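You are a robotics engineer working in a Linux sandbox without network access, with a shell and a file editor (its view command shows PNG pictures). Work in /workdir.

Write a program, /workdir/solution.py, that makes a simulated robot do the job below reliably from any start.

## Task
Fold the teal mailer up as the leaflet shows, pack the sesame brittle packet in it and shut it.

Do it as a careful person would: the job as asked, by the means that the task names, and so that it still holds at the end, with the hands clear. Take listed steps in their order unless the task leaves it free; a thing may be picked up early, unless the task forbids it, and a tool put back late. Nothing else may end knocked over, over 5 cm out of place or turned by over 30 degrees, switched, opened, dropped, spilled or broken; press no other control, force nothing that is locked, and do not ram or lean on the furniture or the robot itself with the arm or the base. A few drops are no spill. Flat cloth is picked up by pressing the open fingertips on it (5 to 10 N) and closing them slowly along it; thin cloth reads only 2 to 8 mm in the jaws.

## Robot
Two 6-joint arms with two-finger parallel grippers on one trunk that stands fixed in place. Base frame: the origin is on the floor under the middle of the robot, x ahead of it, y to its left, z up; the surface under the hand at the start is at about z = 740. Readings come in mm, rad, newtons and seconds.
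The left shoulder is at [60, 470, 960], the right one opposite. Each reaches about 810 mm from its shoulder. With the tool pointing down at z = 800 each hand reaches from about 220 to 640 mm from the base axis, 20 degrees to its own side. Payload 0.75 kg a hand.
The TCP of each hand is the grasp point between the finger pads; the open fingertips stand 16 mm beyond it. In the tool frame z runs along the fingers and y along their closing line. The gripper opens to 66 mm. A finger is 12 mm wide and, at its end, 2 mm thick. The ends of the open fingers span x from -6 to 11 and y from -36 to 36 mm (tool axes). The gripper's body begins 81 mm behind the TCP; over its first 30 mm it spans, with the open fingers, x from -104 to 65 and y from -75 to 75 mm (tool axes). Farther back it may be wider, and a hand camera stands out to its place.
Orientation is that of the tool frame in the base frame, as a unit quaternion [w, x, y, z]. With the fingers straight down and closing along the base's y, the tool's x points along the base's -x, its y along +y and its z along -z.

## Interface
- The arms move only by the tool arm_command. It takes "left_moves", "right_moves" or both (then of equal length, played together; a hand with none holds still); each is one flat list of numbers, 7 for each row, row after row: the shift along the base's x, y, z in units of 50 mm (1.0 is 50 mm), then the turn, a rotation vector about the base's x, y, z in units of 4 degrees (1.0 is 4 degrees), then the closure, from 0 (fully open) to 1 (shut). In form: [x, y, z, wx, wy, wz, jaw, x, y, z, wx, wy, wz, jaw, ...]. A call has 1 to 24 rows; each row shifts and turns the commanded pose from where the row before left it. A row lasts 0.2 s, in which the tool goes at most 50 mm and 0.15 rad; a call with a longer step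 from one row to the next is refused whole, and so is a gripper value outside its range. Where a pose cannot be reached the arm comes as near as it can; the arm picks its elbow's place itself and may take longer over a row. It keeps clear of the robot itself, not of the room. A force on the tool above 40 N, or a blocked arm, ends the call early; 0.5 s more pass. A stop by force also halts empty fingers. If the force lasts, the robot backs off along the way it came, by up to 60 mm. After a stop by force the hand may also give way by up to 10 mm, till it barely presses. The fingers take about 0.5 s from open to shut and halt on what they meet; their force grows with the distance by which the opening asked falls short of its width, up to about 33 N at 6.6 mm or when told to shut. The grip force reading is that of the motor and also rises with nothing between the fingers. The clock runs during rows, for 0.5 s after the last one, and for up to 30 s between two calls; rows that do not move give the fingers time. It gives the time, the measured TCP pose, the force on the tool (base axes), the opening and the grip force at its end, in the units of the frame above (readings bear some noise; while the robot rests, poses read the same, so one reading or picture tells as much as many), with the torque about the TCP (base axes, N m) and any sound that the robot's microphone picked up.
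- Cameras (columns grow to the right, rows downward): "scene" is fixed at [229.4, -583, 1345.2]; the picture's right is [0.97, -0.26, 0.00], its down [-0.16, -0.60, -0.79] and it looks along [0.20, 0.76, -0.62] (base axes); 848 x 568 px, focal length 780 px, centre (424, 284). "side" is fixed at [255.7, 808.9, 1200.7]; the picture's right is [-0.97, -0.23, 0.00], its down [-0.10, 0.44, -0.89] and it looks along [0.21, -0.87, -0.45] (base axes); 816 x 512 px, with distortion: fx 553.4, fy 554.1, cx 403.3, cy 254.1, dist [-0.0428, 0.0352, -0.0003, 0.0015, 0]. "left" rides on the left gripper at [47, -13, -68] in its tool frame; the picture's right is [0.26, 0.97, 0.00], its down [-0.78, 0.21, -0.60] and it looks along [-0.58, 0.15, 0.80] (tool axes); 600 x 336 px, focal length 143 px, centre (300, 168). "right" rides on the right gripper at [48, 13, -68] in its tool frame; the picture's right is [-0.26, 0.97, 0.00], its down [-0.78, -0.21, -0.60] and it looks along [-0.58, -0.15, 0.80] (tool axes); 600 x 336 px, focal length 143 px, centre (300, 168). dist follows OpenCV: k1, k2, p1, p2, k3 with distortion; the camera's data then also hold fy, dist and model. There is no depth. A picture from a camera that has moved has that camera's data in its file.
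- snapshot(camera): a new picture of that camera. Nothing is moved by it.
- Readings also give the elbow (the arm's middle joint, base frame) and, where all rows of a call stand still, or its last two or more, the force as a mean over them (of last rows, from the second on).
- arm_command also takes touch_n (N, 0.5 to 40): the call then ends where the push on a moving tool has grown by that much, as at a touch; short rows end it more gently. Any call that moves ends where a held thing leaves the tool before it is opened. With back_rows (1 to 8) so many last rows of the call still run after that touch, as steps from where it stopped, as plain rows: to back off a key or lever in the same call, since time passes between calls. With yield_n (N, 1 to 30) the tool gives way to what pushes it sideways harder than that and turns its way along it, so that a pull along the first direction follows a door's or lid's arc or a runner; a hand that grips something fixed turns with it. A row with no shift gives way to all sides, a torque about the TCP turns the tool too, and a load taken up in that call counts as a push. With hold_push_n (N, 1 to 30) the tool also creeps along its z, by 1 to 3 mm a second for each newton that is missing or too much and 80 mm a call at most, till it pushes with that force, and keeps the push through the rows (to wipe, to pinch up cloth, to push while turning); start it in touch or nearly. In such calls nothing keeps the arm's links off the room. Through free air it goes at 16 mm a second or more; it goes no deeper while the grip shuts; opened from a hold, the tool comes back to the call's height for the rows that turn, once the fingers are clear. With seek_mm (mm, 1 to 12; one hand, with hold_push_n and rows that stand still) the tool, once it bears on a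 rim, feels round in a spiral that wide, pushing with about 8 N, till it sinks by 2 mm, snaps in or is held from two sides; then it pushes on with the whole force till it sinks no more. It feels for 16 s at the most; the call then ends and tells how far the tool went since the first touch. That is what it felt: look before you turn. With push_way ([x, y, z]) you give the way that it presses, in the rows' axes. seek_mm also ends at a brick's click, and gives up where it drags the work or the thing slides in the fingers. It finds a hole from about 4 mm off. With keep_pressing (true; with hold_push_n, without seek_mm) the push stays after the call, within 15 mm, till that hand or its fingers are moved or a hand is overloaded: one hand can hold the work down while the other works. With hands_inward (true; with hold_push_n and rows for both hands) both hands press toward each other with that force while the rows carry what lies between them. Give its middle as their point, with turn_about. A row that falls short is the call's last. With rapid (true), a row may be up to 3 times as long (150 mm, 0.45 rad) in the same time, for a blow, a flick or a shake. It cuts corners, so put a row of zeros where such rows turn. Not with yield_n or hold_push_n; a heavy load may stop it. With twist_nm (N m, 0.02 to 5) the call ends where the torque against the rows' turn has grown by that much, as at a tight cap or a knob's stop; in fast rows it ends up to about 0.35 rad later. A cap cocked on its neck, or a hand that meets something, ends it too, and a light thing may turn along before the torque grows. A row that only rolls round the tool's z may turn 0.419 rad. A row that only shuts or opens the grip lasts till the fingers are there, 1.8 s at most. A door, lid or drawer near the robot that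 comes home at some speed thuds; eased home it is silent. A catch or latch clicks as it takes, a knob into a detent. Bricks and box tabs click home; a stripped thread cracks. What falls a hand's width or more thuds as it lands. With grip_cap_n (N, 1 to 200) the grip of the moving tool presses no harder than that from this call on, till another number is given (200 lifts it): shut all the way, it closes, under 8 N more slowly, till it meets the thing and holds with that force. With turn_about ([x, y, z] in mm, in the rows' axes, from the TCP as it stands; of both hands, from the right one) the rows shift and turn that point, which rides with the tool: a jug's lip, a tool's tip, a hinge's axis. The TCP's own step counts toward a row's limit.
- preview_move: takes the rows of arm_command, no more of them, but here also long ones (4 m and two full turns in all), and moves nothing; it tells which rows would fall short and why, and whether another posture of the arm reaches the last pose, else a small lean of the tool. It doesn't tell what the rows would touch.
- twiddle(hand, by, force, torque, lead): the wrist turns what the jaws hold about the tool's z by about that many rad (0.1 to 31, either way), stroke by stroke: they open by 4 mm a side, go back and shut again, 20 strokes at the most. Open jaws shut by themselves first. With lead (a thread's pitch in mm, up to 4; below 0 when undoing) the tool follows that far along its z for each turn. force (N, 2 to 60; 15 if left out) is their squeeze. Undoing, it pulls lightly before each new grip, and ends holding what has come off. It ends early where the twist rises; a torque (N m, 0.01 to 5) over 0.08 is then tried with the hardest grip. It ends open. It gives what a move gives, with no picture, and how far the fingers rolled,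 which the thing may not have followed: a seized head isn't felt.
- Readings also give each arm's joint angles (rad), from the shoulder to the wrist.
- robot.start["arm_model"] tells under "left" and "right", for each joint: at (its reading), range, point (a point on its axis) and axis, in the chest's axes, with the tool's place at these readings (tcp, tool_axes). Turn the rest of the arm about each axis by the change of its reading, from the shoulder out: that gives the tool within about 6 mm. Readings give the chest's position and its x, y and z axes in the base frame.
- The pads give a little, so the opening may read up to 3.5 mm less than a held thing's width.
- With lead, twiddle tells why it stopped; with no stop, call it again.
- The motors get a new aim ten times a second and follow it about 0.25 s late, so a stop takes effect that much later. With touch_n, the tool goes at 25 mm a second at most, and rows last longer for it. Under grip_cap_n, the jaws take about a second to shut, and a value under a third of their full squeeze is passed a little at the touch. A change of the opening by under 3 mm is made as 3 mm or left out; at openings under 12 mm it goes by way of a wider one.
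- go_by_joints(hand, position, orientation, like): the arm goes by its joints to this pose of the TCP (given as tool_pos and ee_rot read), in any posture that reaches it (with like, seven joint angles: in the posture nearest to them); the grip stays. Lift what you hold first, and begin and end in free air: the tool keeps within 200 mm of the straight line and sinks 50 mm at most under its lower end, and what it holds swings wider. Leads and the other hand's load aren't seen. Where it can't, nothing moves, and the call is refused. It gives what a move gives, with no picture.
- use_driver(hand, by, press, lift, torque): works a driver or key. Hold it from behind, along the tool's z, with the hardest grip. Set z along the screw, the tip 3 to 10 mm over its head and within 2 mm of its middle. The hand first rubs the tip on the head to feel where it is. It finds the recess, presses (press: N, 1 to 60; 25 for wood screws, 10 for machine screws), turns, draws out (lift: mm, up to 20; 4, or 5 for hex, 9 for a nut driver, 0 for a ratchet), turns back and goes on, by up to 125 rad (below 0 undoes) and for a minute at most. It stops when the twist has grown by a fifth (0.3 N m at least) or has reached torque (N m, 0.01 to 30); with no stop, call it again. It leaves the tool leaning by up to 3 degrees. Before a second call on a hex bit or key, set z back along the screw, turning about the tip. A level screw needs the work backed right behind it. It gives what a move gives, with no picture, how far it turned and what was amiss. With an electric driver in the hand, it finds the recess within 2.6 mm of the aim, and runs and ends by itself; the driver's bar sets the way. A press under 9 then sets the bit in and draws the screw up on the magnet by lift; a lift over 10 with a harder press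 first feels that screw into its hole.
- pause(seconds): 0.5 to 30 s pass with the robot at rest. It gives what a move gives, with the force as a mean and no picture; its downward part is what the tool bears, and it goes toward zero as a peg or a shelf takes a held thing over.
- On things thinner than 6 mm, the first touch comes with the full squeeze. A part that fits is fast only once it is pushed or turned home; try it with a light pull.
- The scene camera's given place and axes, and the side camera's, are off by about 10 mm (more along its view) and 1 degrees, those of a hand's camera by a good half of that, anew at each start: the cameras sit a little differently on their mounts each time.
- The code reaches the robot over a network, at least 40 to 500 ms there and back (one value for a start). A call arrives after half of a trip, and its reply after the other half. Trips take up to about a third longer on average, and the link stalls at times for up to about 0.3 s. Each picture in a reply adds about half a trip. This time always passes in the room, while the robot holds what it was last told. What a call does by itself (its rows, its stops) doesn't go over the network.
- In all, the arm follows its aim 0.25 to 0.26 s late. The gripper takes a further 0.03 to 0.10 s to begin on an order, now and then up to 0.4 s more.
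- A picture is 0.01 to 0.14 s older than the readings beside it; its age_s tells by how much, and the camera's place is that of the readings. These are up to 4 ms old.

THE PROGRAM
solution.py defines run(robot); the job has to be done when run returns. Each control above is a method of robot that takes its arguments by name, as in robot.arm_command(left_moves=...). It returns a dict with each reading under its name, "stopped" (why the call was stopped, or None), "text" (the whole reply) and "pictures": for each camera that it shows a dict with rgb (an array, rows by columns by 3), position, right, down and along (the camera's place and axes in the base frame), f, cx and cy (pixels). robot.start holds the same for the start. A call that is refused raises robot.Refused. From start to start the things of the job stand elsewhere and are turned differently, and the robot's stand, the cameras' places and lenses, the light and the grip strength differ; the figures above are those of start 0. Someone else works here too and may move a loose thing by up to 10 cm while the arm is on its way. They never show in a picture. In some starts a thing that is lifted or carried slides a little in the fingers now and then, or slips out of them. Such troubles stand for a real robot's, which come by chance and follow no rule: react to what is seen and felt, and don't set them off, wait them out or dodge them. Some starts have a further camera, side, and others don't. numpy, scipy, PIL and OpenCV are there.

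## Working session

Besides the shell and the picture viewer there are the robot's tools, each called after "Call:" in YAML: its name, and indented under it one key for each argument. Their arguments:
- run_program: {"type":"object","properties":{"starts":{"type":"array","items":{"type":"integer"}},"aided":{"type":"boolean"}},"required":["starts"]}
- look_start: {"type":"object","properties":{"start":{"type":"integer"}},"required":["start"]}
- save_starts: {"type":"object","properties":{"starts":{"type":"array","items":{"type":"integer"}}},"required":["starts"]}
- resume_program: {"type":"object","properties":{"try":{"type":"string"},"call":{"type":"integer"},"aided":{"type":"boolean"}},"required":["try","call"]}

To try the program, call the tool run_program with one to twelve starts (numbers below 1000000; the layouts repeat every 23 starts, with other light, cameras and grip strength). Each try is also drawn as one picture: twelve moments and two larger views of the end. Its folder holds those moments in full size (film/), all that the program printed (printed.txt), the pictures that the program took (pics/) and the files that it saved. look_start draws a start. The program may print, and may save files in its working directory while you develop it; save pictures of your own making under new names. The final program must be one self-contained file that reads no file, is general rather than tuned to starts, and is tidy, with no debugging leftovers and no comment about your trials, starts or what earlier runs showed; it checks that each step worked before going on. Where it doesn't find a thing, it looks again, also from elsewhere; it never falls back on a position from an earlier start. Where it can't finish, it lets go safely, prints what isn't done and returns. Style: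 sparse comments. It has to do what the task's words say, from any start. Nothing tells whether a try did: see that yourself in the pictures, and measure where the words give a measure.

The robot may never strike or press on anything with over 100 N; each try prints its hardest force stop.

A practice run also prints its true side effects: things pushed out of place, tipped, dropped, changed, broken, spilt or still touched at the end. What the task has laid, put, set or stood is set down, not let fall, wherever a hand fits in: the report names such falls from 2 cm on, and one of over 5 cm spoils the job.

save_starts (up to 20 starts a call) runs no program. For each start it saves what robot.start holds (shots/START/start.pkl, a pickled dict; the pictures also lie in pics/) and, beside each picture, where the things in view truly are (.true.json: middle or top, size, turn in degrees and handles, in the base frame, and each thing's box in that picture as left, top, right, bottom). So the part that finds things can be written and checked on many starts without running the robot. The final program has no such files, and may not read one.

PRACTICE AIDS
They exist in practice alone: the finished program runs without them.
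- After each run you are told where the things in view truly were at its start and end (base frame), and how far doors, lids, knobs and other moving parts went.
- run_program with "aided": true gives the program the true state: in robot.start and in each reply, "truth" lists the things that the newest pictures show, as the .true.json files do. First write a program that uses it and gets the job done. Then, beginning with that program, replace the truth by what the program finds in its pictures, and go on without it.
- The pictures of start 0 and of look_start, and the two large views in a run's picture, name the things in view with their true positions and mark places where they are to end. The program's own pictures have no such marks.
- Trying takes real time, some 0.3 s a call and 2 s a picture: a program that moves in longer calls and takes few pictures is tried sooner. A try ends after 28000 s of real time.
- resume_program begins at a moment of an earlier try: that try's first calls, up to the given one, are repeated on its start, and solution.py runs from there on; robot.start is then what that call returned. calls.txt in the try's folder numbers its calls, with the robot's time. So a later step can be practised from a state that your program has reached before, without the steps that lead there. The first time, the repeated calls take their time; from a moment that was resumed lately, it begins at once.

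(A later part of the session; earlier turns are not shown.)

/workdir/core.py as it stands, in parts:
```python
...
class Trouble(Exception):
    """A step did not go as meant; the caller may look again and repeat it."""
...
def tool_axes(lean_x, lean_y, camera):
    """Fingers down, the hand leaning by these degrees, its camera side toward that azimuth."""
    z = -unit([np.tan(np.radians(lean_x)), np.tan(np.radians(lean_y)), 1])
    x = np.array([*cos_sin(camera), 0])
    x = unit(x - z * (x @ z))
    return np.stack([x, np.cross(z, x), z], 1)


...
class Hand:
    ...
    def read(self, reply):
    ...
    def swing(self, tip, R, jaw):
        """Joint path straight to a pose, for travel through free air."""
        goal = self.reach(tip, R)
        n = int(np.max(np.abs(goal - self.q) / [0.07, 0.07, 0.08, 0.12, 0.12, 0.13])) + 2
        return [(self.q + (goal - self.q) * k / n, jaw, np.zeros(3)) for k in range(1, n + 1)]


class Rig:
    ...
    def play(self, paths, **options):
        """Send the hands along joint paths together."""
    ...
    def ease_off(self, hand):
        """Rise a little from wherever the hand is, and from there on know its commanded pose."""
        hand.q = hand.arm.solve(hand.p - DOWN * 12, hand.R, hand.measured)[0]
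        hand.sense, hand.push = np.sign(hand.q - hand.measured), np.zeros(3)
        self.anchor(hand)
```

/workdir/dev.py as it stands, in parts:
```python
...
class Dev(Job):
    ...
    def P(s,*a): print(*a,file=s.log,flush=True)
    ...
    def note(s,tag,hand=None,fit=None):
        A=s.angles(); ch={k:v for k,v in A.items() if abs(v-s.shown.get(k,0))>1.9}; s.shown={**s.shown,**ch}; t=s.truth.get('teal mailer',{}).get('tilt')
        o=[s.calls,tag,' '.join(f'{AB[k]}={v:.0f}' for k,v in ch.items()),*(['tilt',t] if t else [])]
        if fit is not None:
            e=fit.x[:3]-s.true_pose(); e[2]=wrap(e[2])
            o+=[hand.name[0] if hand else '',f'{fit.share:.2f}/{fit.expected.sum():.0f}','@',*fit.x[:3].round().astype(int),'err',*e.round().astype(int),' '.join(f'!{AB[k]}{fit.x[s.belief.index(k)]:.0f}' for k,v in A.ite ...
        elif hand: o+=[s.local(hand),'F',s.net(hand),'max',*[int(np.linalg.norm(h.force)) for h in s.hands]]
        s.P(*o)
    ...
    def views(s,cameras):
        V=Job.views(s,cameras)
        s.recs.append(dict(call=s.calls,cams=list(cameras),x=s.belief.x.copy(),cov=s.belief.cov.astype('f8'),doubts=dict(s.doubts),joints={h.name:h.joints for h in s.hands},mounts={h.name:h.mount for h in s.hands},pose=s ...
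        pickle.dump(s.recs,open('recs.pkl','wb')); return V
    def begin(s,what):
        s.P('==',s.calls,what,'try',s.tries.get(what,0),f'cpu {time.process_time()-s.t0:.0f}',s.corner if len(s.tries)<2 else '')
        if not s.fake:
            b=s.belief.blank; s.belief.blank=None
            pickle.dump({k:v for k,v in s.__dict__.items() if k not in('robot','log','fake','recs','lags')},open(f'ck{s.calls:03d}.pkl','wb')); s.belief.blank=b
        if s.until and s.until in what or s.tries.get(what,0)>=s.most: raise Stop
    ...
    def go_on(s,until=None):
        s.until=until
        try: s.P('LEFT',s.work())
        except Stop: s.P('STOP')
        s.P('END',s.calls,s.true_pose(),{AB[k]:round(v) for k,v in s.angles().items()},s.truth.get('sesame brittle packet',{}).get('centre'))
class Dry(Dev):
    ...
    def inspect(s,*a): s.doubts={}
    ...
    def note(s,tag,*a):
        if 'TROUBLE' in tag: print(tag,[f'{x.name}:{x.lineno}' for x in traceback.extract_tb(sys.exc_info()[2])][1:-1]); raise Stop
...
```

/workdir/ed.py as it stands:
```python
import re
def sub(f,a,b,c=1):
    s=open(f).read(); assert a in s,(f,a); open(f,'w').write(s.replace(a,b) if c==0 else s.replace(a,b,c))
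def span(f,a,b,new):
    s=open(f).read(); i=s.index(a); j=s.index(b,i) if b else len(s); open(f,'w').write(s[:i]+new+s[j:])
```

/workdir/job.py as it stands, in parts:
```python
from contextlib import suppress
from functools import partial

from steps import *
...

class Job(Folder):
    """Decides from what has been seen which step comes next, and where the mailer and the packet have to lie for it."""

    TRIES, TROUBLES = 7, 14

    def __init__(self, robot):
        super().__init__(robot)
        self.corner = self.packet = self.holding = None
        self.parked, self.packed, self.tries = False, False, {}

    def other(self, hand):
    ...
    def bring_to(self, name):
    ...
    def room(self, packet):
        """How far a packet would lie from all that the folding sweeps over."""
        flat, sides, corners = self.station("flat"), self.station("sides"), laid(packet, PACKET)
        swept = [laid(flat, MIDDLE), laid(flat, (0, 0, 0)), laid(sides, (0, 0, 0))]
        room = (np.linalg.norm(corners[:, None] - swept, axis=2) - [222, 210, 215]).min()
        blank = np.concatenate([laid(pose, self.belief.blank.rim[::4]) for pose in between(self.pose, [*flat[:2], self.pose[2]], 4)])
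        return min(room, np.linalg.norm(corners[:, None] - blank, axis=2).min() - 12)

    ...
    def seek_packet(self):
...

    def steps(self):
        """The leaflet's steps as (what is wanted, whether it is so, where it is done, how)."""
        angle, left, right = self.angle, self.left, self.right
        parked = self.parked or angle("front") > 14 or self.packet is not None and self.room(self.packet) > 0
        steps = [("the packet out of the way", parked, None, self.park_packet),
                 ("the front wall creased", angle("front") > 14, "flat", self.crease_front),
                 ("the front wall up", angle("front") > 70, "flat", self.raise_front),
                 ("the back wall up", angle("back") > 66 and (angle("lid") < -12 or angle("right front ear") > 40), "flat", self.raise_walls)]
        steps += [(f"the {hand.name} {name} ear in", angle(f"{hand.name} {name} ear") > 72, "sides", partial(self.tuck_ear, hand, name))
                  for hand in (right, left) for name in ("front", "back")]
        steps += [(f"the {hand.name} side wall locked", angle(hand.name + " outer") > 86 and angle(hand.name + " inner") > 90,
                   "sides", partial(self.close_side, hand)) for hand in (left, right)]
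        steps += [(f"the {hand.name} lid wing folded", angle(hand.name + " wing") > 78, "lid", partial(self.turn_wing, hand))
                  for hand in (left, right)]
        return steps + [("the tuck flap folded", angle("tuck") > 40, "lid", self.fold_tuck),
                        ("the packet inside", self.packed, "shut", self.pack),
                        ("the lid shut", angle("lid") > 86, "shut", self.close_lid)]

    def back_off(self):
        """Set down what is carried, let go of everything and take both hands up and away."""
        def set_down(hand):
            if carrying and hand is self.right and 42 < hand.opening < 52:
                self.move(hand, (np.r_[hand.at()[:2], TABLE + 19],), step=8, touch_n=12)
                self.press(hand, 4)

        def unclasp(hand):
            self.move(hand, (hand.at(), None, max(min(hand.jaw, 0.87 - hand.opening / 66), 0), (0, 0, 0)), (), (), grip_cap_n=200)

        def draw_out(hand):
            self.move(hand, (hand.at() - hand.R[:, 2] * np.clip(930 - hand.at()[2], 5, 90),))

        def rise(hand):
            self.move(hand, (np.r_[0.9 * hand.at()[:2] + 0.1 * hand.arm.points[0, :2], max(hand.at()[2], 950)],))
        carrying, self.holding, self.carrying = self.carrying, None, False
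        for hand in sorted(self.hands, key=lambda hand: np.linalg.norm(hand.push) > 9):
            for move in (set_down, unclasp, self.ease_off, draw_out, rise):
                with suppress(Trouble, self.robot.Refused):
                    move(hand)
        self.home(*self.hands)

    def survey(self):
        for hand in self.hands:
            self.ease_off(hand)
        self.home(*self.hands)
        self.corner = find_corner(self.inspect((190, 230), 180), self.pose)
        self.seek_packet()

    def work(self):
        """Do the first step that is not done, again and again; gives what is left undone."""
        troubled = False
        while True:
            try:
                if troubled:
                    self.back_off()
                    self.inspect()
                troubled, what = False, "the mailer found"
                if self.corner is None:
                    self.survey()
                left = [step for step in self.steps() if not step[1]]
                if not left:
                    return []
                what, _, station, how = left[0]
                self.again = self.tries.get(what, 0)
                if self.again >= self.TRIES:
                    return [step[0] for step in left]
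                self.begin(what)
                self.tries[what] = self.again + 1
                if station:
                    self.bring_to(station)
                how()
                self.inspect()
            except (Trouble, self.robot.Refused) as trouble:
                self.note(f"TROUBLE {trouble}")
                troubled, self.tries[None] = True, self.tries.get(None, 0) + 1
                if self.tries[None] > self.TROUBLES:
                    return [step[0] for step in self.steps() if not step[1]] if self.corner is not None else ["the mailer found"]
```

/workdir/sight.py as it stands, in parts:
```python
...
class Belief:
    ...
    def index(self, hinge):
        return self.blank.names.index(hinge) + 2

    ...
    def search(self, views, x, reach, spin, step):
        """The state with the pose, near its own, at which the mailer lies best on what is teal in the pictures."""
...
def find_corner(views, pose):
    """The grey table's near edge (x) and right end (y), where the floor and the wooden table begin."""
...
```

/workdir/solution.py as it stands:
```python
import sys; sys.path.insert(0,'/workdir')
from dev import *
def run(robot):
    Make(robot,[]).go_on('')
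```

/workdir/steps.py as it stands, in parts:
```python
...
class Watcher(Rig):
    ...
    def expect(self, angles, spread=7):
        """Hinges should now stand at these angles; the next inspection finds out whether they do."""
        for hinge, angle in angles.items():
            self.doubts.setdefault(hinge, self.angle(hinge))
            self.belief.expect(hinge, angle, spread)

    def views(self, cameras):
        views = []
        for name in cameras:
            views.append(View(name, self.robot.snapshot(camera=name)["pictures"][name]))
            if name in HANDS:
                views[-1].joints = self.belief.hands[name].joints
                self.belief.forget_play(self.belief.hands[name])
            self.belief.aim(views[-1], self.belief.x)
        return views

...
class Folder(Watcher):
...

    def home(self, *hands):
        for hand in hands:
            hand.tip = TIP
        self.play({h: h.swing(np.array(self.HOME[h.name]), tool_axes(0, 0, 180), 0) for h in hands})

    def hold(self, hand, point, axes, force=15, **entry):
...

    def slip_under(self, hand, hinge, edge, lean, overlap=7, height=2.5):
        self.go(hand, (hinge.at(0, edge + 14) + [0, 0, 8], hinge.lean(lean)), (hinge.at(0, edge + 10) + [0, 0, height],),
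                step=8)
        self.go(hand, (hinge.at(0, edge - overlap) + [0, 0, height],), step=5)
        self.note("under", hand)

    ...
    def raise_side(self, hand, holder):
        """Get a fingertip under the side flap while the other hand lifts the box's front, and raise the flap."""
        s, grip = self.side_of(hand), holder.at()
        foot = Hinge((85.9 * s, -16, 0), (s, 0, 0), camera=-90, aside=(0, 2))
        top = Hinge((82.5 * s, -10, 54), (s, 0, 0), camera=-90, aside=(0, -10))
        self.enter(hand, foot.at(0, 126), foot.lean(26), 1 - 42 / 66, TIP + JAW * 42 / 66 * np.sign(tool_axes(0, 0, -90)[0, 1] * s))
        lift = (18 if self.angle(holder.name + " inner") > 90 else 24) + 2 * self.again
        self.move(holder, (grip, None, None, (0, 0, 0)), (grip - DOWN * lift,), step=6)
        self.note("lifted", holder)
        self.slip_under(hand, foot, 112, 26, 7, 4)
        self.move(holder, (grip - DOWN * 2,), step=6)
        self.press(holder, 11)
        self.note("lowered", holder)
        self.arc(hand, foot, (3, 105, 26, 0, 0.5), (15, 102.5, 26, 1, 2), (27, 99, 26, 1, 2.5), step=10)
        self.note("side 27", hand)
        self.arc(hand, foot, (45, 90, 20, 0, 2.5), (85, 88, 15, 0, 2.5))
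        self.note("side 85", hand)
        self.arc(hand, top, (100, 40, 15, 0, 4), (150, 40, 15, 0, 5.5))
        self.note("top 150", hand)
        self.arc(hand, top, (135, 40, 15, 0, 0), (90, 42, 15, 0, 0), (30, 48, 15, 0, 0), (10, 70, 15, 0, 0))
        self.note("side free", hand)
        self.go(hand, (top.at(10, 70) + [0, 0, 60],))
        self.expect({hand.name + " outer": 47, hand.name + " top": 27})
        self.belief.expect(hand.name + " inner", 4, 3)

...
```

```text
truly, at the start (base frame, mm): teal mailer middle [375.0, 82.0, 741.0], turned -32.0 degrees; sesame brittle packet middle [337.0, -144.0, 753.0], turned 0.0 degrees; teal mailer inside top [377.0, 86.0, 743.0], turned -32.0 degrees; teal mailer left back ear middle [327.0, 206.0, 741.0], turned to 0.0 degrees (shut 90.0, open 0.0); teal mailer left lid wing middle [380.0, 268.0, 741.0], turned to 0.0 degrees (shut 90.0, open 0.0); teal mailer back wall middle [418.0, 151.0, 741.0], turned to -0.0 degrees (shut 90.0, open 0.0); teal mailer lid middle [459.0, 218.0, 741.0], turned to -0.0 degrees (shut 90.0, open 0.0); teal mailer left outer wall middle [279.0, 142.0, 741.0], turned to -0.0 degrees (shut 90.0, open 0.0); teal mailer right front ear middle [424.0, -41.0, 741.0], turned to -0.0 degrees (shut 90.0, open 0.0); teal mailer left wall top middle [254.0, 157.0, 741.0], turned to -0.0 degrees (shut 90.0, open 0.0); teal mailer front wall middle [333.0, 14.0, 741.0], turned to 0.0 degrees (shut 90.0, open 0.0); teal mailer left inner wall middle [229.0, 173.0, 741.0], turned to -0.0 degrees (shut 90.0, open 0.0); teal mailer tuck flap middle [498.0, 282.0, 741.0], turned to -0.0 degrees (shut 90.0, open 0.0); holder bar middle [435.0, 371.0, 750.0], turned -180.0 degrees; teal mailer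 right lid wing middle [539.0, 170.0, 741.0], turned to 0.0 degrees (shut 90.0, open 0.0); teal mailer right back ear middle [507.0, 94.0, 741.0], turned to 0.0 degrees (shut 90.0, open 0.0)
truly, at the end (base frame, mm): teal mailer inside top [368.0, -30.0, 743.0], turned -18.0 degrees; teal mailer lid middle [367.0, -33.0, 792.0], turned to 91.5 degrees (shut 90.0, open 0.0); teal mailer front wall middle [350.0, -85.0, 768.0], turned to 89.4 degrees (shut 90.0, open 0.0); teal mailer tuck flap middle [351.0, -83.0, 767.0], turned to 88.0 degrees (shut 90.0, open 0.0); teal mailer right wall top middle [445.0, -60.0, 795.0], turned to 82.0 degrees (shut 90.0, open 0.0); teal mailer left wall top middle [288.0, -8.0, 795.0], turned to 82.7 degrees (shut 90.0, open 0.0); teal mailer right lid wing middle [438.0, -57.0, 773.0], turned to 90.1 degrees (shut 90.0, open 0.0); teal mailer back wall middle [383.0, 17.0, 768.0], turned to 91.0 degrees (shut 90.0, open 0.0); teal mailer right inner wall middle [442.0, -59.0, 769.0], turned to 97.1 degrees (shut 90.0, open 0.0); teal mailer left lid wing middle [296.0, -10.0, 773.0], turned to 91.2 degrees (shut 90.0, open 0.0); teal mailer right outer wall middle [448.0, -61.0, 768.0], turned to 89.5 degrees (shut 90.0, open 0.0); teal mailer left inner wall middle [292.0, -9.0, 769.0], turned to 96.5 degrees (shut 90.0, open 0.0); teal mailer left outer wall middle [285.0, -7.0, 768.0], turned to 89.5 degrees (shut 90.0, open 0.0); holder bar middle [435.0, 371.0, 750.0], turned -180.0 degrees; filter lever middle [336.0, -359.0, 749.0], turned -120.0 degrees; carbon cartridge middle [445.0, -365.0, 776.0], turned 90.0 degrees
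truly, parts that move: teal mailer left back ear turns from 90 (shut) to 0 (open) degrees: 0 at the start, -72.2 to 155.2 on the way, 89.5 at the end; teal mailer left lid wing turns from 90 (shut) to 0 (open) degrees: 0 at the start, 0 to 159.6 on the way, 91.2 at the end; teal mailer back wall turns from 90 (shut) to 0 (open) degrees: -0 at the start, -0.7 to 160.4 on the way, 91 at the end; teal mailer lid turns from 90 (shut) to 0 (open) degrees: -0 at the start, -74.5 to 91.5 on the way, 91.5 at the end; teal mailer left outer wall turns from 90 (shut) to 0 (open) degrees: -0 at the start, -0 to 90.5 on the way, 89.5 at the end; teal mailer right front ear turns from 90 (shut) to 0 (open) degrees: -0 at the start, -9.1 to 156 on the way, 89.5 at the end; teal mailer left wall top turns from 90 (shut) to 0 (open) degrees: -0 at the start, -0.1 to 99.4 on the way, 82.7 at the end; teal mailer front wall turns from 90 (shut) to 0 (open) degrees: 0 at the start, 0 to 139.1 on the way, 89.4 at the end

start 246: the program ran to its end; ended at 865 s after 479 calls; force stops 0; side effects: none; picture: runs/066_start246/film.png
truly, at the start (base frame, mm): teal mailer middle [353.0, 103.0, 741.0], turned -119.0 degrees; sesame brittle packet middle [472.0, -147.0, 753.0], turned 6.0 degrees; teal mailer inside top [356.0, 101.0, 743.0], turned -119.0 degrees; teal mailer right back ear middle [370.0, -28.0, 741.0], turned to 0.0 degrees (shut 90.0, open 0.0); teal mailer right inner wall middle [268.0, -47.0, 741.0], turned to 0.0 degrees (shut 90.0, open 0.0); teal mailer right wall top middle [283.0, -21.0, 741.0], turned to 0.0 degrees (shut 90.0, open 0.0); teal mailer left front ear middle [336.0, 234.0, 741.0], turned to -0.0 degrees (shut 90.0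, open 0.0); teal mailer left outer wall middle [408.0, 201.0, 741.0], turned to -0.0 degrees (shut 90.0, open 0.0); teal mailer right outer wall middle [297.0, 5.0, 741.0], turned to -0.0 degrees (shut 90.0, open 0.0); teal mailer left wall top middle [422.0, 227.0, 741.0], turned to 0.0 degrees (shut 90.0, open 0.0); teal mailer right lid wing middle [446.0, -57.0, 741.0], turned to 0.0 degrees (shut 90.0, open 0.0); holder bar middle [385.0, 321.0, 750.0], turned -180.0 degrees; teal mailer left inner wall middle [437.0, 253.0, 741.0], turned to 0.0 degrees (shut 90.0, open 0.0); teal mailer front wall middle [283.0, 142.0, 741.0], turned to 0.0 degrees (shut 90.0, open 0.0); teal mailer left back ear middle [473.0, 157.0, 741.0], turned to 0.0 degrees (shut 90.0, open 0.0); teal mailer back wall middle [423.0, 63.0, 741.0], turned to -0.0 degrees (shut 90.0, open 0.0)
truly, at the end (base frame, mm): teal mailer middle [370.0, -35.0, 741.0], turned -14.0 degrees; teal mailer inside top [371.0, -31.0, 743.0], turned -14.0 degrees; teal mailer lid middle [370.0, -34.0, 792.0], turned to 91.5 degrees (shut 90.0, open 0.0); teal mailer front wall middle [357.0, -88.0, 768.0], turned to 89.4 degrees (shut 90.0, open 0.0); teal mailer tuck flap middle [357.0, -85.0, 767.0], turned to 88.0 degrees (shut 90.0, open 0.0); teal mailer right wall top middle [450.0, -55.0, 795.0], turned to 82.0 degrees (shut 90.0, open 0.0); teal mailer left wall top middle [289.0, -15.0, 795.0], turned to 81.3 degrees (shut 90.0, open 0.0); teal mailer back wall middle [382.0, 17.0, 768.0], turned to 91.0 degrees (shut 90.0, open 0.0); teal mailer left front ear middle [282.0, -45.0, 767.0], turned to 89.5 degrees (shut 90.0, open 0.0); teal mailer left lid wing middle [298.0, -17.0, 773.0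], turned to 90.7 degrees (shut 90.0, open 0.0); teal mailer right inner wall middle [446.0, -54.0, 769.0], turned to 97.2 degrees (shut 90.0, open 0.0); teal mailer left inner wall middle [293.0, -16.0, 770.0], turned to 97.8 degrees (shut 90.0, open 0.0); teal mailer right outer wall middle [453.0, -56.0, 768.0], turned to 89.5 degrees (shut 90.0, open 0.0); teal mailer left outer wall middle [286.0, -14.0, 768.0], turned to 89.5 degrees (shut 90.0, open 0.0); holder bar middle [385.0, 321.0, 750.0], turned -180.0 degrees; holder bar middle [385.0, 373.0, 750.0], turned -180.0 degrees
truly, parts that move: teal mailer right back ear turns from 90 (shut) to 0 (open) degrees: 0 at the start, -68.8 to 148.8 on the way, 89.5 at the end; teal mailer right inner wall turns from 90 (shut) to 0 (open) degrees: 0 at the start, 0 to 107.2 on the way, 97.2 at the end; teal mailer right wall top turns from 90 (shut) to 0 (open) degrees: 0 at the start, -0.2 to 99.2 on the way, 82 at the end; teal mailer left front ear turns from 90 (shut) to 0 (open) degrees: -0 at the start, -9.7 to 155.2 on the way, 89.5 at the end; teal mailer left outer wall turns from 90 (shut) to 0 (open) degrees: -0 at the start, -0.1 to 90.5 on the way, 89.5 at the end; teal mailer right outer wall turns from 90 (shut) to 0 (open) degrees: -0 at the start, -0.2 to 90.5 on the way, 89.5 at the end; teal mailer left wall top turns from 90 (shut) to 0 (open) degrees: 0 at the start, -0.3 to 98.9 on the way, 81.3 at the end; teal mailer right lid wing turns from 90 (shut) to 0 (open) degrees: 0 at the start, 0 to 155 on the way, 89.7 at the end

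start 247: the program ran to its end; ended at 811 s after 511 calls; force stops 0; side effects: none; picture: runs/066_start247/film.png
truly, at the start (base frame, mm): teal mailer middle [438.0, 31.0, 741.0], turned 61.0 degrees; sesame brittle packet middle [379.0, -226.0, 753.0], turned -136.0 degrees; teal mailer inside top [435.0, 33.0, 743.0], turned 61.0 degrees; teal mailer lid middle [299.0, 108.0, 741.0], turned to -0.0 degrees (shut 90.0, open 0.0); teal mailer back wall middle [368.0, 70.0, 741.0], turned to -0.0 degrees (shut 90.0, open 0.0); teal mailer right lid wing middle [343.0, 191.0, 741.0], turned to 0.0 degrees (shut 90.0, open 0.0); teal mailer right back ear middle [420.0, 162.0, 741.0], turned to 0.0 degrees (shut 90.0, open 0.0); teal mailer tuck flap middle [233.0, 144.0, 741.0], turned to -0.0 degrees (shut 90.0, open 0.0); teal mailer left lid wing middle [253.0, 26.0, 741.0], turned to 0.0 degrees (shut 90.0, open 0.0); teal mailer left back ear middle [318.0, -23.0, 741.0], turned to 0.0 degrees (shut 90.0, open 0.0); teal mailer right outer wall middle [492.0, 130.0, 741.0], turned to -0.0 degrees (shut 90.0, open 0.0); teal mailer left inner wall middle [356.0, -119.0, 741.0], turned to 0.0 degrees (shut 90.0, open 0.0); teal mailer right wall top middle [507.0, 156.0, 741.0], turned to 0.0 degrees (shut 90.0, open 0.0); teal mailer left wall top middle [370.0, -93.0, 741.0], turned to 0.0 degrees (shut 90.0, open 0.0); teal mailer left outer wall middle [384.0, -67.0, 741.0], turned to -0.0 degrees (shut 90.0, open 0.0); teal mailer right inner wall middle [521.0, 182.0, 741.0], turned to 0.0 degrees (shut 90.0, open 0.0)
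truly, at the end (base frame, mm): teal mailer middle [369.0, -31.0, 741.0], turned -15.0 degrees; teal mailer inside top [370.0, -27.0, 743.0], turned -15.0 degrees; teal mailer lid middle [369.0, -30.0, 792.0], turned to 91.5 degrees (shut 90.0, open 0.0); teal mailer front wall middle [356.0, -83.0, 768.0], turned to 89.4 degrees (shut 90.0, open 0.0); teal mailer tuck flap middle [356.0, -80.0, 767.0], turned to 88.0 degrees (shut 90.0, open 0.0); teal mailer right wall top middle [449.0, -51.0, 795.0], turned to 82.1 degrees (shut 90.0, open 0.0); teal mailer left wall top middle [289.0, -10.0, 795.0], turned to 82.6 degrees (shut 90.0, open 0.0); teal mailer back wall middle [383.0, 21.0, 768.0], turned to 91.0 degrees (shut 90.0, open 0.0); teal mailer right inner wall middle [446.0, -50.0, 769.0], turned to 97.1 degrees (shut 90.0, open 0.0); teal mailer left lid wing middle [297.0, -12.0, 773.0], turned to 90.0 degrees (shut 90.0, open 0.0); teal mailer left front ear middle [282.0, -40.0, 767.0], turned to 89.5 degrees (shut 90.0, open 0.0); teal mailer right outer wall middle [453.0, -52.0, 768.0], turned to 89.5 degrees (shut 90.0, open 0.0); teal mailer left inner wall middle [293.0, -11.0, 769.0], turned to 96.5 degrees (shut 90.0, open 0.0); teal mailer left outer wall middle [286.0, -9.0, 768.0], turned to 89.5 degrees (shut 90.0, open 0.0); teal mailer left back ear middle [297.0, 19.0, 766.0], turned to 89.5 degrees (shut 90.0, open 0.0); holder bar middle [385.0, 371.0, 750.0], turned -180.0 degrees
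truly, parts that move: teal mailer lid turns from 90 (shut) to 0 (open) degrees: -0 at the start, -76.1 to 91.5 on the way, 91.5 at the end; teal mailer back wall turns from 90 (shut) to 0 (open) degrees: -0 at the start, -0.9 to 156.5 on the way, 91 at the end; teal mailer right lid wing turns from 90 (shut) to 0 (open) degrees: 0 at the start, 0 to 157.2 on the way, 90.8 at the end; teal mailer right back ear turns from 90 (shut) to 0 (open) degrees: 0 at the start, -59.3 to 151.6 on the way, 89.5 at the end; teal mailer tuck flap turns from 90 (shut) to 0 (open) degrees: -0 at the start, -4.2 to 122.7 on the way, 88 at the end; teal mailer left lid wing turns from 90 (shut) to 0 (open) degrees: 0 at the start, 0 to 156 on the way, 90 at the end; teal mailer left back ear turns from 90 (shut) to 0 (open) degrees: 0 at the start, -59.3 to 150.9 on the way, 89.5 at the end; teal mailer right outer wall turns from 90 (shut) to 0 (open) degrees: -0 at the start, -0.2 to 90.5 on the way, 89.5 at the end

start 248: the program ran to its end; ended at 775 s after 493 calls; force stops 0; side effects: none; picture: runs/066_start248/film.png
truly, at the start (base frame, mm): teal mailer middle [378.0, 64.0, 741.0], turned -78.0 degrees; sesame brittle packet middle [529.0, -168.0, 753.0], turned 61.0 degrees; teal mailer inside top [382.0, 65.0, 743.0], turned -78.0 degrees; teal mailer left outer wall middle [354.0, 174.0, 741.0], turned to -0.0 degrees (shut 90.0, open 0.0); teal mailer left front ear middle [278.0, 151.0, 741.0], turned to -0.0 degrees (shut 90.0, open 0.0); teal mailer left wall top middle [347.0, 203.0, 741.0], turned to 0.0 degrees (shut 90.0, open 0.0); teal mailer left inner wall middle [341.0, 232.0, 741.0], turned to 0.0 degrees (shut 90.0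, open 0.0); teal mailer front wall middle [299.0, 47.0, 741.0], turned to -0.0 degrees (shut 90.0, open 0.0); teal mailer left back ear middle [433.0, 184.0, 741.0], turned to 0.0 degrees (shut 90.0, open 0.0); teal mailer right front ear middle [323.0, -56.0, 741.0], turned to -0.0 degrees (shut 90.0, open 0.0); teal mailer back wall middle [457.0, 81.0, 741.0], turned to -0.0 degrees (shut 90.0, open 0.0); teal mailer right wall top middle [408.0, -75.0, 741.0], turned to 0.0 degrees (shut 90.0, open 0.0); teal mailer right inner wall middle [414.0, -104.0, 741.0], turned to 0.0 degrees (shut 90.0, open 0.0); teal mailer right outer wall middle [402.0, -46.0, 741.0], turned to -0.0 degrees (shut 90.0, open 0.0); teal mailer left lid wing middle [515.0, 190.0, 741.0], turned to 0.0 degrees (shut 90.0, open 0.0); teal mailer lid middle [534.0, 98.0, 741.0], turned to -0.0 degrees (shut 90.0, open 0.0)
truly, at the end (base frame, mm): teal mailer middle [364.0, -36.0, 741.0], turned -14.0 degrees; teal mailer inside top [365.0, -32.0, 743.0], turned -14.0 degrees; teal mailer lid middle [364.0, -35.0, 792.0], turned to 91.5 degrees (shut 90.0, open 0.0); teal mailer front wall middle [351.0, -88.0, 768.0], turned to 89.4 degrees (shut 90.0, open 0.0); teal mailer tuck flap middle [352.0, -85.0, 767.0], turned to 88.0 degrees (shut 90.0, open 0.0); teal mailer right wall top middle [444.0, -55.0, 795.0], turned to 82.4 degrees (shut 90.0, open 0.0); teal mailer left wall top middle [284.0, -16.0, 795.0], turned to 80.4 degrees (shut 90.0, open 0.0); teal mailer back wall middle [377.0, 16.0, 768.0], turned to 91.0 degrees (shut 90.0, open 0.0); teal mailer left lid wing middle [291.0, -17.0, 773.0], turned to 88.8 degrees (shut 90.0, open 0.0); teal mailer left front ear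 middle [276.0, -46.0, 767.0], turned to 89.5 degrees (shut 90.0, open 0.0); teal mailer right inner wall middle [441.0, -54.0, 769.0], turned to 96.8 degrees (shut 90.0, open 0.0); teal mailer left inner wall middle [287.0, -17.0, 770.0], turned to 98.7 degrees (shut 90.0, open 0.0); teal mailer right outer wall middle [447.0, -56.0, 768.0], turned to 89.5 degrees (shut 90.0, open 0.0); teal mailer left outer wall middle [280.0, -15.0, 768.0], turned to 89.5 degrees (shut 90.0, open 0.0); holder bar middle [485.0, 371.0, 750.0], turned -180.0 degrees; filter lever middle [386.0, -360.0, 749.0], turned -120.0 degrees
truly, parts that move: teal mailer left outer wall turns from 90 (shut) to 0 (open) degrees: -0 at the start, -0.4 to 90.5 on the way, 89.5 at the end; teal mailer left front ear turns from 90 (shut) to 0 (open) degrees: -0 at the start, -4.7 to 155.7 on the way, 89.5 at the end; teal mailer left wall top turns from 90 (shut) to 0 (open) degrees: 0 at the start, 0 to 89.7 on the way, 80.4 at the end; teal mailer left inner wall turns from 90 (shut) to 0 (open) degrees: 0 at the start, 0 to 108.7 on the way, 98.7 at the end; teal mailer front wall turns from 90 (shut) to 0 (open) degrees: -0 at the start, -0 to 136.9 on the way, 89.4 at the end; teal mailer left back ear turns from 90 (shut) to 0 (open) degrees: 0 at the start, -34.5 to 153.2 on the way, 89.5 at the end; teal mailer right front ear turns from 90 (shut) to 0 (open) degrees: -0 at the start, -4.7 to 152.8 on the way, 89.5 at the end; teal mailer back wall turns from 90 (shut) to 0 (open) degrees: -0 at the start, -0.4 to 149.7 on the way, 91 at the end
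```

```bash
cd /workdir && ./sm 066 130 9; grep -h "packet seen" runs/066_start*/log.txt | awk '{print $NF}' | sort -n | head -8 | xargs
```

```text
#### 066_start232
LEFT []
#### 066_start233
161 doubt ['left back ear']   0.79/517 @ 365 29 -28 err 5 0 0 
LEFT []
#### 066_start237
LEFT []
#### 066_start239
LEFT []
#### 066_start240
378 doubt ['right wing']   0.84/285 @ 363 6 -89 err 0 -2 1 !w+87
LEFT []
#### 066_start241
LEFT []
#### 066_start242
  > 304 ['stopped in row 5 (left hand): the force on the tool passed its limit at 40 N (the readings are from after the stop); the
304 TROUBLE stopped in row 5 (left hand): the force on the tool passed its limit at 40 N (the readings are from after the stop); t
== 348 the left side wall locked try 2 cpu 28 
LEFT []
#### 066_start244
LEFT []
#### 066_start246
163 doubt ['left back ear']   0.82/461 @ 368 21 -29 err 1 3 0 
LEFT []
#### 066_start247
LEFT []
#### 066_start248
LEFT []
#### 066_start252
LEFT []
F=89 lid=-38 0.42 0.50 0.58 0.63 0.70 0.71
```

```bash
cd /workdir && awk '$1>=278 && $1<=375 || /^== (27|3[0-7])/' runs/066_start242/log.txt | cut -c1-125 | head -50; grep -h "^END" runs/066_start*/log.txt | sed 's/{.*}//' | cut -c1-80; grep "packet seen" runs/066_start*/log.txt | awk '$NF<0.64' | cut -c1-100
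```

```text
== 277 the left back ear in try 0 cpu 25 
279 look  l 0.85/136 @ 381 119 -88 err 4 1 1 
281 look  l 0.89/116 @ 381 119 -88 err 4 1 1 
284 ear over B=79 be-=157 [-47.7  39.1  24.6] F [-7 -5  3] max 9 14
286 ear free be-=91 [-129.   -19.   109.9] F [ 6  6 -4] max 9 15
290 inspect   0.84/467 @ 381 119 -88 err 4 1 1 
292 look  l 0.76/227 @ 381 119 -88 err 4 1 1 
294 look  l 0.82/190 @ 381 119 -88 err 4 1 1 
296 seated B=90 [-83.    7.7  27.3] F [4 7 6] max 10 16
299 look  l 0.88/109 @ 381 118 -88 err 5 -1 0 
301 look  l 0.91/146 @ 381 118 -88 err 5 -1 0 
302 lifted B=86 F=76 tilt 14 [ 32.5 -54.4  64.5] F [-1  0 -5] max 3 5
304 TROUBLE stopped in row 5 (left hand): the force on the tool passed its limit at 40 N (the readings are from after the sto
317 inspect lid=-26 o-=0  0.85/585 @ 378 119 -88 err 4 1 1 
== 317 the left side wall locked try 1 cpu 27 
319 look  r 0.85/96 @ 378 119 -88 err 4 1 1 
321 look  r 0.90/78 @ 378 119 -88 err 4 1 1 
323 clamped F=89 [ 36.5 -61.4  36.2] F [-11   7  17] max 3 21
325 look  l 0.71/207 @ 373 120 -88 err 6 1 0 
327 look  l 0.80/181 @ 372 119 -88 err 5 0 0 
329 seated B=93 [-82.5   9.2  30.3] F [ 6  8 12] max 15 17
332 look B=89 l 0.87/105 @ 372 119 -87 err 6 0 1 
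334 look  l 0.92/146 @ 372 118 -87 err 6 -1 1 
335 lifted B=86 F=77 tilt 13 [ 34.  -58.5  61.8] F [ 0 -1 -6] max 4 5
337 under  tilt 14 [-192.6  -13.2    2.8] F [-6 -5  5] max 9 6
339 lowered F=90 i-=2 t-=3 o-=6 [ 35.9 -58.3  36.1] F [-5  3 17] max 7 17
340 side 27 i-=10 t-=11 o-=22 [-173.4  -14.1   46.7] F [-2  0 -7] max 7 17
341 side 85 i-=6 o-=81 [-91.9 -15.   88.2] F [-7 -7  1] max 10 16
342 top 150 i-=13 t-=60 o-=90 [-49.  -10.5  70.1] F [-9 -4  4] max 10 15
343 side free i-=2 t-=29 o-=48 [-150.4   -9.8   65.9] F [1 2 5] max 5 15
348 inspect   0.81/499 @ 369 117 -88 err 4 0 0 
== 348 the left side wall locked try 2 cpu 28 
350 roll 163 i-=10 t-=78 o-=90 [-81.1  -6.5  49.7] F [1 2 6] max 6 15
351 roll 166 i-=8 t-=80 [-64.8  -7.4  52.5] F [-11  -7   5] max 14 15
352 roll 220 i-=43 t-=98 [-70.4  -4.7  22.3] F [-9 -4  6] max 11 16
353 roll 255 i-=60 [-75.1  -3.6  17.2] F [-12  -7  10] max 17 16
354 pinched 8.2 i-=108 t-=72 tilt 2 [-84.1  -7.9  21.5] F [ 10   8 -18] max 22 17
357 wiped 8.9 i-=100 t-=81 [-84.6  -8.3   7.3] F [ 8  6 15] max 17 15
358 side done B=88 [-89.7 -19.9 100.4] F [-2  0 -6] max 6 16
362 inspect   0.83/494 @ 367 118 -87 err 4 0 0 
== 362 the right side wall locked try 0 cpu 29 
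365 look  r 0.87/91 @ 367 117 -87 err 4 0 0 
367 look  r 0.75/75 @ 367 118 -87 err 4 1 0 
369 slid  tilt 1 [ 13.4 -54.   41.5] F [15 -9  1] max 4 17
374 inspect   0.81/601 @ 388 121 -90 err 5 1 0 
END 483 [364. -28.  -9.]  [365.0, -30.0, 756.0]
END 494 [371. -20. -16.]  [366.0, -29.0, 756.0]
END 491 [366. -20. -16.]  [359.0, -30.0, 756.0]
END 507 [374. -36. -17.]  [374.0, -39.0, 756.0]
END 480 [369. -32. -16.]  [366.0, -32.0, 756.0]
END 505 [370. -25. -14.]  [366.0, -33.0, 756.0]
END 583 [365.  -1. -15.]  [360.0, 0.0, 756.0]
END 467 [367. -34. -18.]  [360.0, -38.0, 756.0]
END 479 [370. -35. -14.]  [368.0, -41.0, 756.0]
END 511 [369. -31. -15.]  [368.0, -41.0, 756.0]
END 493 [364. -36. -14.]  [363.0, -39.0, 756.0]
END 502 [366.  -6. -14.]  [361.0, -9.0, 756.0]
runs/066_start239/log.txt:12 packet seen [543.    7.8 -16. ] 0.58 
runs/066_start239/log.txt:28 packet seen [556.1 -92.9 -26. ] 0.50 
runs/066_start244/log.txt:16 packet seen [ 352.2 -150.8    1. ] 0.63 
runs/066_start252/log.txt:12 packet seen [512.2  36.    2. ] 0.42 
```

```bash
cd /workdir && grep "> 304" runs/066_start242/log.txt | cut -c1-600; sed -n '302,306p' runs/066_start242/calls.txt | cut -c1-420; grep -h " under " runs/066_start*/log.txt | grep -E "\[ ?-?19" | cut -c1-80
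```

```text
  > 304 ['stopped in row 5 (left hand): the force on the tool passed its limit at 40 N (the readings are from after the stop); the commanded pose is now the measured one']
302 508.9 s arm_command
303 510.4 s arm_command
304 512.5 s arm_command
305 514.2 s arm_command
306 515.2 s go_by_joints
251 under  tilt 13 [-193.3  -15.8    3.3] F [-6 -7  4] max 10 5
290 under  [191.5 -16.3   3.1] F [ 7 -7  2] max 6 10
249 under  tilt 13 [-193.3  -12.1    3.3] F [-11  -7  11] max 16 5
292 under  tilt 1 [191.6 -16.4   4.1] F [ 7 -7  4] max 8 10
251 under  tilt 13 [-192.   -15.8    3.7] F [-6 -5  5] max 9 5
293 under t+=0 tilt 1 [193.3 -15.3   3.1] F [ 9 -7  4] max 6 12
271 under  tilt 13 [-191.4  -14.2    4.5] F [-6 -7  4] max 10 6
310 under  tilt 1 [194.  -13.2   2.2] F [13 -9  6] max 6 16
247 under  tilt 14 [-190.9  -13.4    2.8] F [-6 -6  4] max 9 4
286 under  tilt 1 [194.2 -14.8   3.9] F [ 9 -7  3] max 6 11
250 under  tilt 13 [-192.5  -15.6    4.2] F [-6 -7  4] max 10 6
290 under  tilt 1 [192.3 -16.6   3.4] F [ 8 -6  4] max 6 10
337 under  tilt 14 [-192.6  -13.2    2.8] F [-6 -5  5] max 9 6
387 under o+=-2 [192.  -15.4   2.7] F [10 -8  4] max 6 13
230 under  tilt 13 [-191.2  -12.5    4. ] F [-5 -6  4] max 8 6
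270 under  [192.4 -14.5   4.8] F [ 6 -8  2] max 7 10
244 under  tilt 12 [-192.4  -15.1    3.3] F [-6 -6  3] max 9 5
283 under  [192.9 -15.6   2. ] F [ 6 -6  3] max 6 8
271 under  tilt 14 [-192.9  -13.6    4.7] F [-5 -6  4] max 8 8
311 under  [192.7 -16.4   5.6] F [ 6 -7  4] max 6 10
251 under  tilt 15 [-193.7  -15.2    4.8] F [-6 -7  4] max 10 6
291 under  tilt 1 [193.3 -15.1   5.2] F [ 7 -7  4] max 6 10
260 under  tilt 12 [-193.2  -13.8    4.6] F [-5 -7  4] max 9 6
299 under t+=0 o+=-3 tilt 1 [194.7 -14.9   2.7] F [12 -8  4] max 7 15
```

```bash
cd /workdir && python3 - <<'E'
from ed import *
sub('steps.py','self.slip_under(hand, foot, 112, 26, 7, 4)','self.slip_under(hand, foot, 112, 26, 5)')
sub('steps.py','def slip_under(self, hand, hinge, edge, lean, overlap=7, height=2.5):','def slip_under(self, hand, hinge, edge, lean, height=2.5):')
sub('steps.py','edge - overlap','edge - 7')
sub('steps.py','lift = (18 if','lift = (20 if')
sub('steps.py','''    def home(self, *hands):
        for hand in hands:
            hand.tip = TIP
        self.play({h: h.swing(np.array(self.HOME[h.name]), tool_axes(0, 0, 180), 0) for h in hands})
''','''    def home(self, *hands, shift=(0, 0, 0)):
        for hand in hands:
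            hand.tip = TIP
        self.play({h: h.swing(np.add(self.HOME[h.name], shift), tool_axes(0, 0, 180), 0) for h in hands})
''')
sub('steps.py','''    def views(self, cameras):
''','''    def doubt(self, hinges):
        self.expect({hinge: self.angle(hinge) for hinge in hinges if self.belief.free[self.belief.index(hinge)]})

    def views(self, cameras):
''')
s=open('job.py').read()
a=s.index('    def steps(self):'); b=s.index('    def back_off(self):')
s=s[:a]+'''    def steps_left(self):
        """The steps that are not done yet, in the leaflet's order."""
        angle, left, right = self.angle, self.left, self.right
        parked = self.parked or angle("front") > 14 or self.packet is not None and self.room(self.packet) > 0
        back_up = angle("back") > 66 and (angle("lid") < -12 or angle("right front ear") > 40)
        steps = [Step("the packet out of the way", parked, None, self.park_packet, []),
                 Step("the front wall creased", angle("front") > 14, "flat", self.crease_front, ["front", "lid"]),
                 Step("the front wall up", angle("front") > 70, "flat", self.raise_front, ["front"]),
                 Step("the back wall up", back_up, "flat", self.raise_walls, ["back", "lid", "left back ear", "right back ear"])]
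        for hand, wall in product((right, left), ("front", "back")):
            ear = f"{hand.name} {wall} ear"
            steps.append(Step(f"the {ear} in", angle(ear) > 72, "sides", partial(self.tuck_ear, hand, wall), [ear]))
        for hand in (left, right):
            outer, _, inner = hinges = [f"{hand.name} {part}" for part in ("outer", "top", "inner")]
            steps.append(Step(f"the {hand.name} side wall locked", angle(outer) > 86 and angle(inner) > 90, "sides",
                              partial(self.close_side, hand), hinges))
        for hand in (left, right):
            wing = hand.name + " wing"
            steps.append(Step(f"the {hand.name} lid wing folded", angle(wing) > 78, "lid", partial(self.turn_wing, hand), ["lid", wing]))
        steps += [Step("the tuck flap folded", angle("tuck") > 40, "lid", self.fold_tuck, ["lid", "tuck"]),
                  Step("the packet inside", self.packed, "shut", self.pack, []),
                  Step("the lid shut", angle("lid") > 86, "shut", self.close_lid, ["lid", "tuck"])]
        return [step for step in steps if not step.done]

'''+s[b:]
a=s.index('    def survey(self):')
s=s[:a]+'''    def seek_mailer(self):
        for shift in ((0, 0, 0), (60, -90, 0), (40, 90, 20)):
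            self.home(*self.hands, shift=shift)
            with suppress(Trouble):
                return self.inspect((190, 230), 180) if self.corner is None or any(shift) else self.inspect()
        raise Trouble("the mailer is nowhere to be seen")

    def survey(self):
        for hand in self.hands:
            self.ease_off(hand)
        self.corner = find_corner(self.seek_mailer(), self.pose)
        self.seek_packet()

    def work(self):
        """Do the first step that is not done and look at what came of it, again and again."""
        troubled, hinges = False, []
        for _ in range(self.TROUBLES):
            try:
                if troubled:
                    self.back_off()
                    self.doubt(hinges)
                    self.seek_mailer()
                if self.corner is None:
                    self.survey()
                while left := self.steps_left():
                    what, _, station, how, hinges = left[0]
                    self.again = self.tries.get(what, 0)
                    if self.again >= self.TRIES:
                        return
                    self.begin(what)
                    self.tries[what] = self.again + 1
                    if station:
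                        self.bring_to(station)
                    how()
                    self.inspect()
                return
            except (Trouble, self.robot.Refused, np.linalg.LinAlgError) as trouble:
                self.note(f"TROUBLE {trouble}")
                troubled = True
'''
s=s.replace('''        self.home(*self.hands)

    def seek_mailer''','''
    def seek_mailer''')
s=s.replace('from contextlib import suppress\nfrom functools import partial\n','from collections import namedtuple\nfrom contextlib import suppress\nfrom functools import partial\nfrom itertools import product\n')
s=s.replace('''

class Job(Folder):''','''
Step = namedtuple("Step", "what done station how hinges")


class Job(Folder):''')
open('job.py','w').write(s)
sub('dev.py',"try: s.P('LEFT',s.work())","try: s.work(); s.P('LEFT',[t.what for t in s.steps_left()])")
E
cat > build.py <<'E'
import re,ast,sys
head='''"""Fold the teal mailer as its leaflet shows, pack the sesame brittle packet in it and shut it."""

import re
from collections import namedtuple
from contextlib import suppress
from functools import partial
from itertools import product

import cv2
import numpy as np
from scipy.ndimage import maximum_filter
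from scipy.optimize import least_squares
from scipy.spatial.transform import Rotation
'''
consts,bodies=[],[]
for f in ('core','sight','steps','job'):
    L=[l for l in open(f+'.py').read().split('\n') if not re.match(r'(import|from) |\s+self\.(note|begin)\(',l)]
    s='\n'.join(L); k=re.search(r'^(def|class) ',s,re.M).start()
    consts.append(re.sub(r'\n\n+','\n',s[:k].strip())); bodies.append(s[k:].strip())
tail='''def run(robot):
    job = Job(robot)
    job.work()
    undone = [step.what for step in job.steps_left()] if job.corner is not None else ["the mailer found, folded, packed and shut"]
    job.back_off()
    with suppress(Trouble, robot.Refused):
        job.home(*job.hands)
    if undone:
        print("Not done:", "; ".join(undone))
'''
s=head+'\n'+'\n'.join(consts)+'\n\n\n'+'\n\n\n'.join(bodies)+'\n\n\n'+tail
s=s.replace(' as trouble:',':')
ast.parse(s); open(sys.argv[1] if len(sys.argv)>1 else 'solution.py','w').write(s)
print(len(s.split('\n')),'lines, longest',max(map(len,s.split('\n'))))
E
python3 build.py tmp/final.py; python3 -m pyflakes tmp/final.py 2>&1 | head; sed -n 14,32p tmp/final.py | cut -c1-150; ./sol "" && ./dd 5 13 | cut -c1-100; grep -n "note\|begin" tmp/final.py
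```

```text
1582 lines, longest 150
python3.13: No module named pyflakes

TABLE = 740.0
HANDS = ("left", "right")
DOWN = np.array([0.0, 0.0, -1.0])
TIP = np.array([3.3, 0.0, 16.0])
JAW = np.array([0.0, 33.0, 0.0])
HALF = 1.35
UPRIGHT = 96
MIDDLE = np.array([0, 45.0, 0])
PACKET = np.array([(u, v, 0) for u in (-52, -26, 0, 26, 52) for v in (-24, 24)])
BODY = np.array([(x, s * y, z) for s in (-1, 1)
                 for x, y, z in ((-104, 30, -97), (-35, 75, -97), (35, 75, -97), (65, 30, -74), (-32, 68, -70), (22, 68, -70))])
Step = namedtuple("Step", "what done station how hinges")


class Trouble(Exception):
    """A step did not go as meant; the caller may look again and repeat it."""


5 (187, -110) dry ok 316
   fold_ear:346 Lq5=15 | fold_ear:350 Lq5=14 | lock_side:409 Lq5=17 | lock_side:411 Lq5=17 | raise_s
13 (187, -310) dry ok 307
   slip_under:215 Lbars=7 | slip_under:217 Lbars=7
660:    """The grey table's near edge (x) and right end (y), where the floor and the wooden table begin."""
```

```bash
cd /workdir && awk 'length>130 {print FILENAME": "FNR": "$0}' core.py sight.py steps.py job.py | grep -v "self.note"; cat > lint.py <<'E'
import ast,sys,re
s=open(sys.argv[1]).read(); t=ast.parse(s)
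for n in ast.walk(t):
    if isinstance(n,ast.FunctionDef):
        if len(re.findall(r'\b'+n.name+r'\b',s))<2 and not n.name.startswith('__') and n.name!='run': print('unused def',n.name)
        loads={x.id for x in ast.walk(n) if isinstance(x,ast.Name) and isinstance(x.ctx,ast.Load)}
        for x in ast.walk(n):
            if isinstance(x,ast.Name) and isinstance(x.ctx,ast.Store) and x.id not in loads and x.id!='_': print('unused var',n.name,x.id)
            if isinstance(x,ast.arg) and x.arg not in loads and x.arg!='self': print('unused arg',n.name,x.arg)
attrs={x.attr for x in ast.walk(t) if isinstance(x,ast.Attribute) and isinstance(x.ctx,ast.Load)}
print('unused attr',{x.attr for x in ast.walk(t) if isinstance(x,ast.Attribute) and isinstance(x.ctx,ast.Store)}-attrs)
E
python3 lint.py tmp/final.py
```

```text
sight.py: 227:         self.cov = np.diag(np.r_[15, 15, 4, np.full(16, 0.3), self.JOINTS, self.JOINTS, camera, camera, self.PLAY, self.PLAY] ** 2)
steps.py: 262:         self.arc(left, hinge, (130, r - 16, 32, 0, 0), (66, r - 14, 32, 0, 0), (58, r + 22, 32, 0, 0), (48, r + 22, 32, 0, 0), step=20)
steps.py: 298:         self.go(left, finger(138, 43, 30, 3, 7), finger(120, 43, 66, 3, 3), finger(95, 45, 66, 1, 0), finger(60, 55, 66), finger(35, 110, 0),
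steps.py: 365:         self.go(hand, (self.local(hand), None, None, (0, 0, 0)), (None, None, 0.5), (), (point + [0, -12, 45],), ((140 * s, -10, 110),))
steps.py: 373:         self.enter(hand, foot.at(0, 126), foot.lean(26), 1 - 42 / 66, TIP + JAW * 42 / 66 * np.sign(tool_axes(0, 0, -90)[0, 1] * s))
steps.py: 398:         for angle, radius, lean, around, outer in ((15, 75, 15, 0, None), (50, 45, 15, 2, None), (90, 38, 15, 3, None), (130, 36, 17, 4, None),
steps.py: 462:         for angle, radius, around, opening in ((-48, 38, 0, 30), (-15, 28, 1, 30), (20, 27, 3, 45), (55, 28, 5, 55), (90, 29, 7, 55),
steps.py: 490:         self.go(hand, (self.local(hand), None, None, (0, 0, 0)), (None, None, 0.65), (), grip(angle, 90 - angle), (None, None, 1), (), ())
steps.py: 542:         for point, lean, opening, force in ((rear, -8, 50, 4), ((-12, 79), -8, 60, 4), ((-12, 66), -8, 60, 7), ((-12, 55), -8, 60, 10)):
steps.py: 543:             self.go(hand, ((0, *point[-2:]) - lid.along(-lean) * opening / 2, lid.lean(lean), 1 - opening / 66, DOWN * force), step=5)
steps.py: 601:         self.play({h: h.line([(h.at(), None, None, DOWN * 4), (h.at() - DOWN * 8, None, None, (0, 0, 0)), (h.at() - DOWN * 120,)], 20)
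job.py: 85:         blank = np.concatenate([laid(pose, self.belief.blank.rim[::4]) for pose in between(self.pose, [*flat[:2], self.pose[2]], 4)])
job.py: 94:             places.append((min(room, 22) - 0.02 * np.hypot(place[0] - 490, place[1] + 200) - 0.3 * max(y - place[1], 0), tuple(place)))
job.py: 160:             here, there = ({(flip, lean): min(self.ease(pose, flip, lean), 10) for flip in (0, 180) for lean in leans} for pose in (aim, goal))
job.py: 161:             merit, flip, last, lean = max((here[a, lean] + there[b, lean] - 0.2 * abs(lean) - 0.015 * abs(wrap(aim[2] + a - goal[2] - b)), a, b, lean)
job.py: 193:         roll = np.degrees(goal[5] - hand.q[5] - (goal[0] - hand.q[0]) * hand.arm.axes[0, 2] / hand.arm.axes[5, 2]) * hand.arm.axes[5, 2]
job.py: 204:         self.move(hand, (None, None, 0.15, (0, 0, 0)), (), (), grip(goal, height=70), (*grip(goal, height=115), 0), grip_cap_n=200)
job.py: 308:             steps.append(Step(f"the {hand.name} lid wing folded", angle(wing) > 78, "lid", partial(self.turn_wing, hand), ["lid", wing]))
unused var raise_back right
unused attr set()
```

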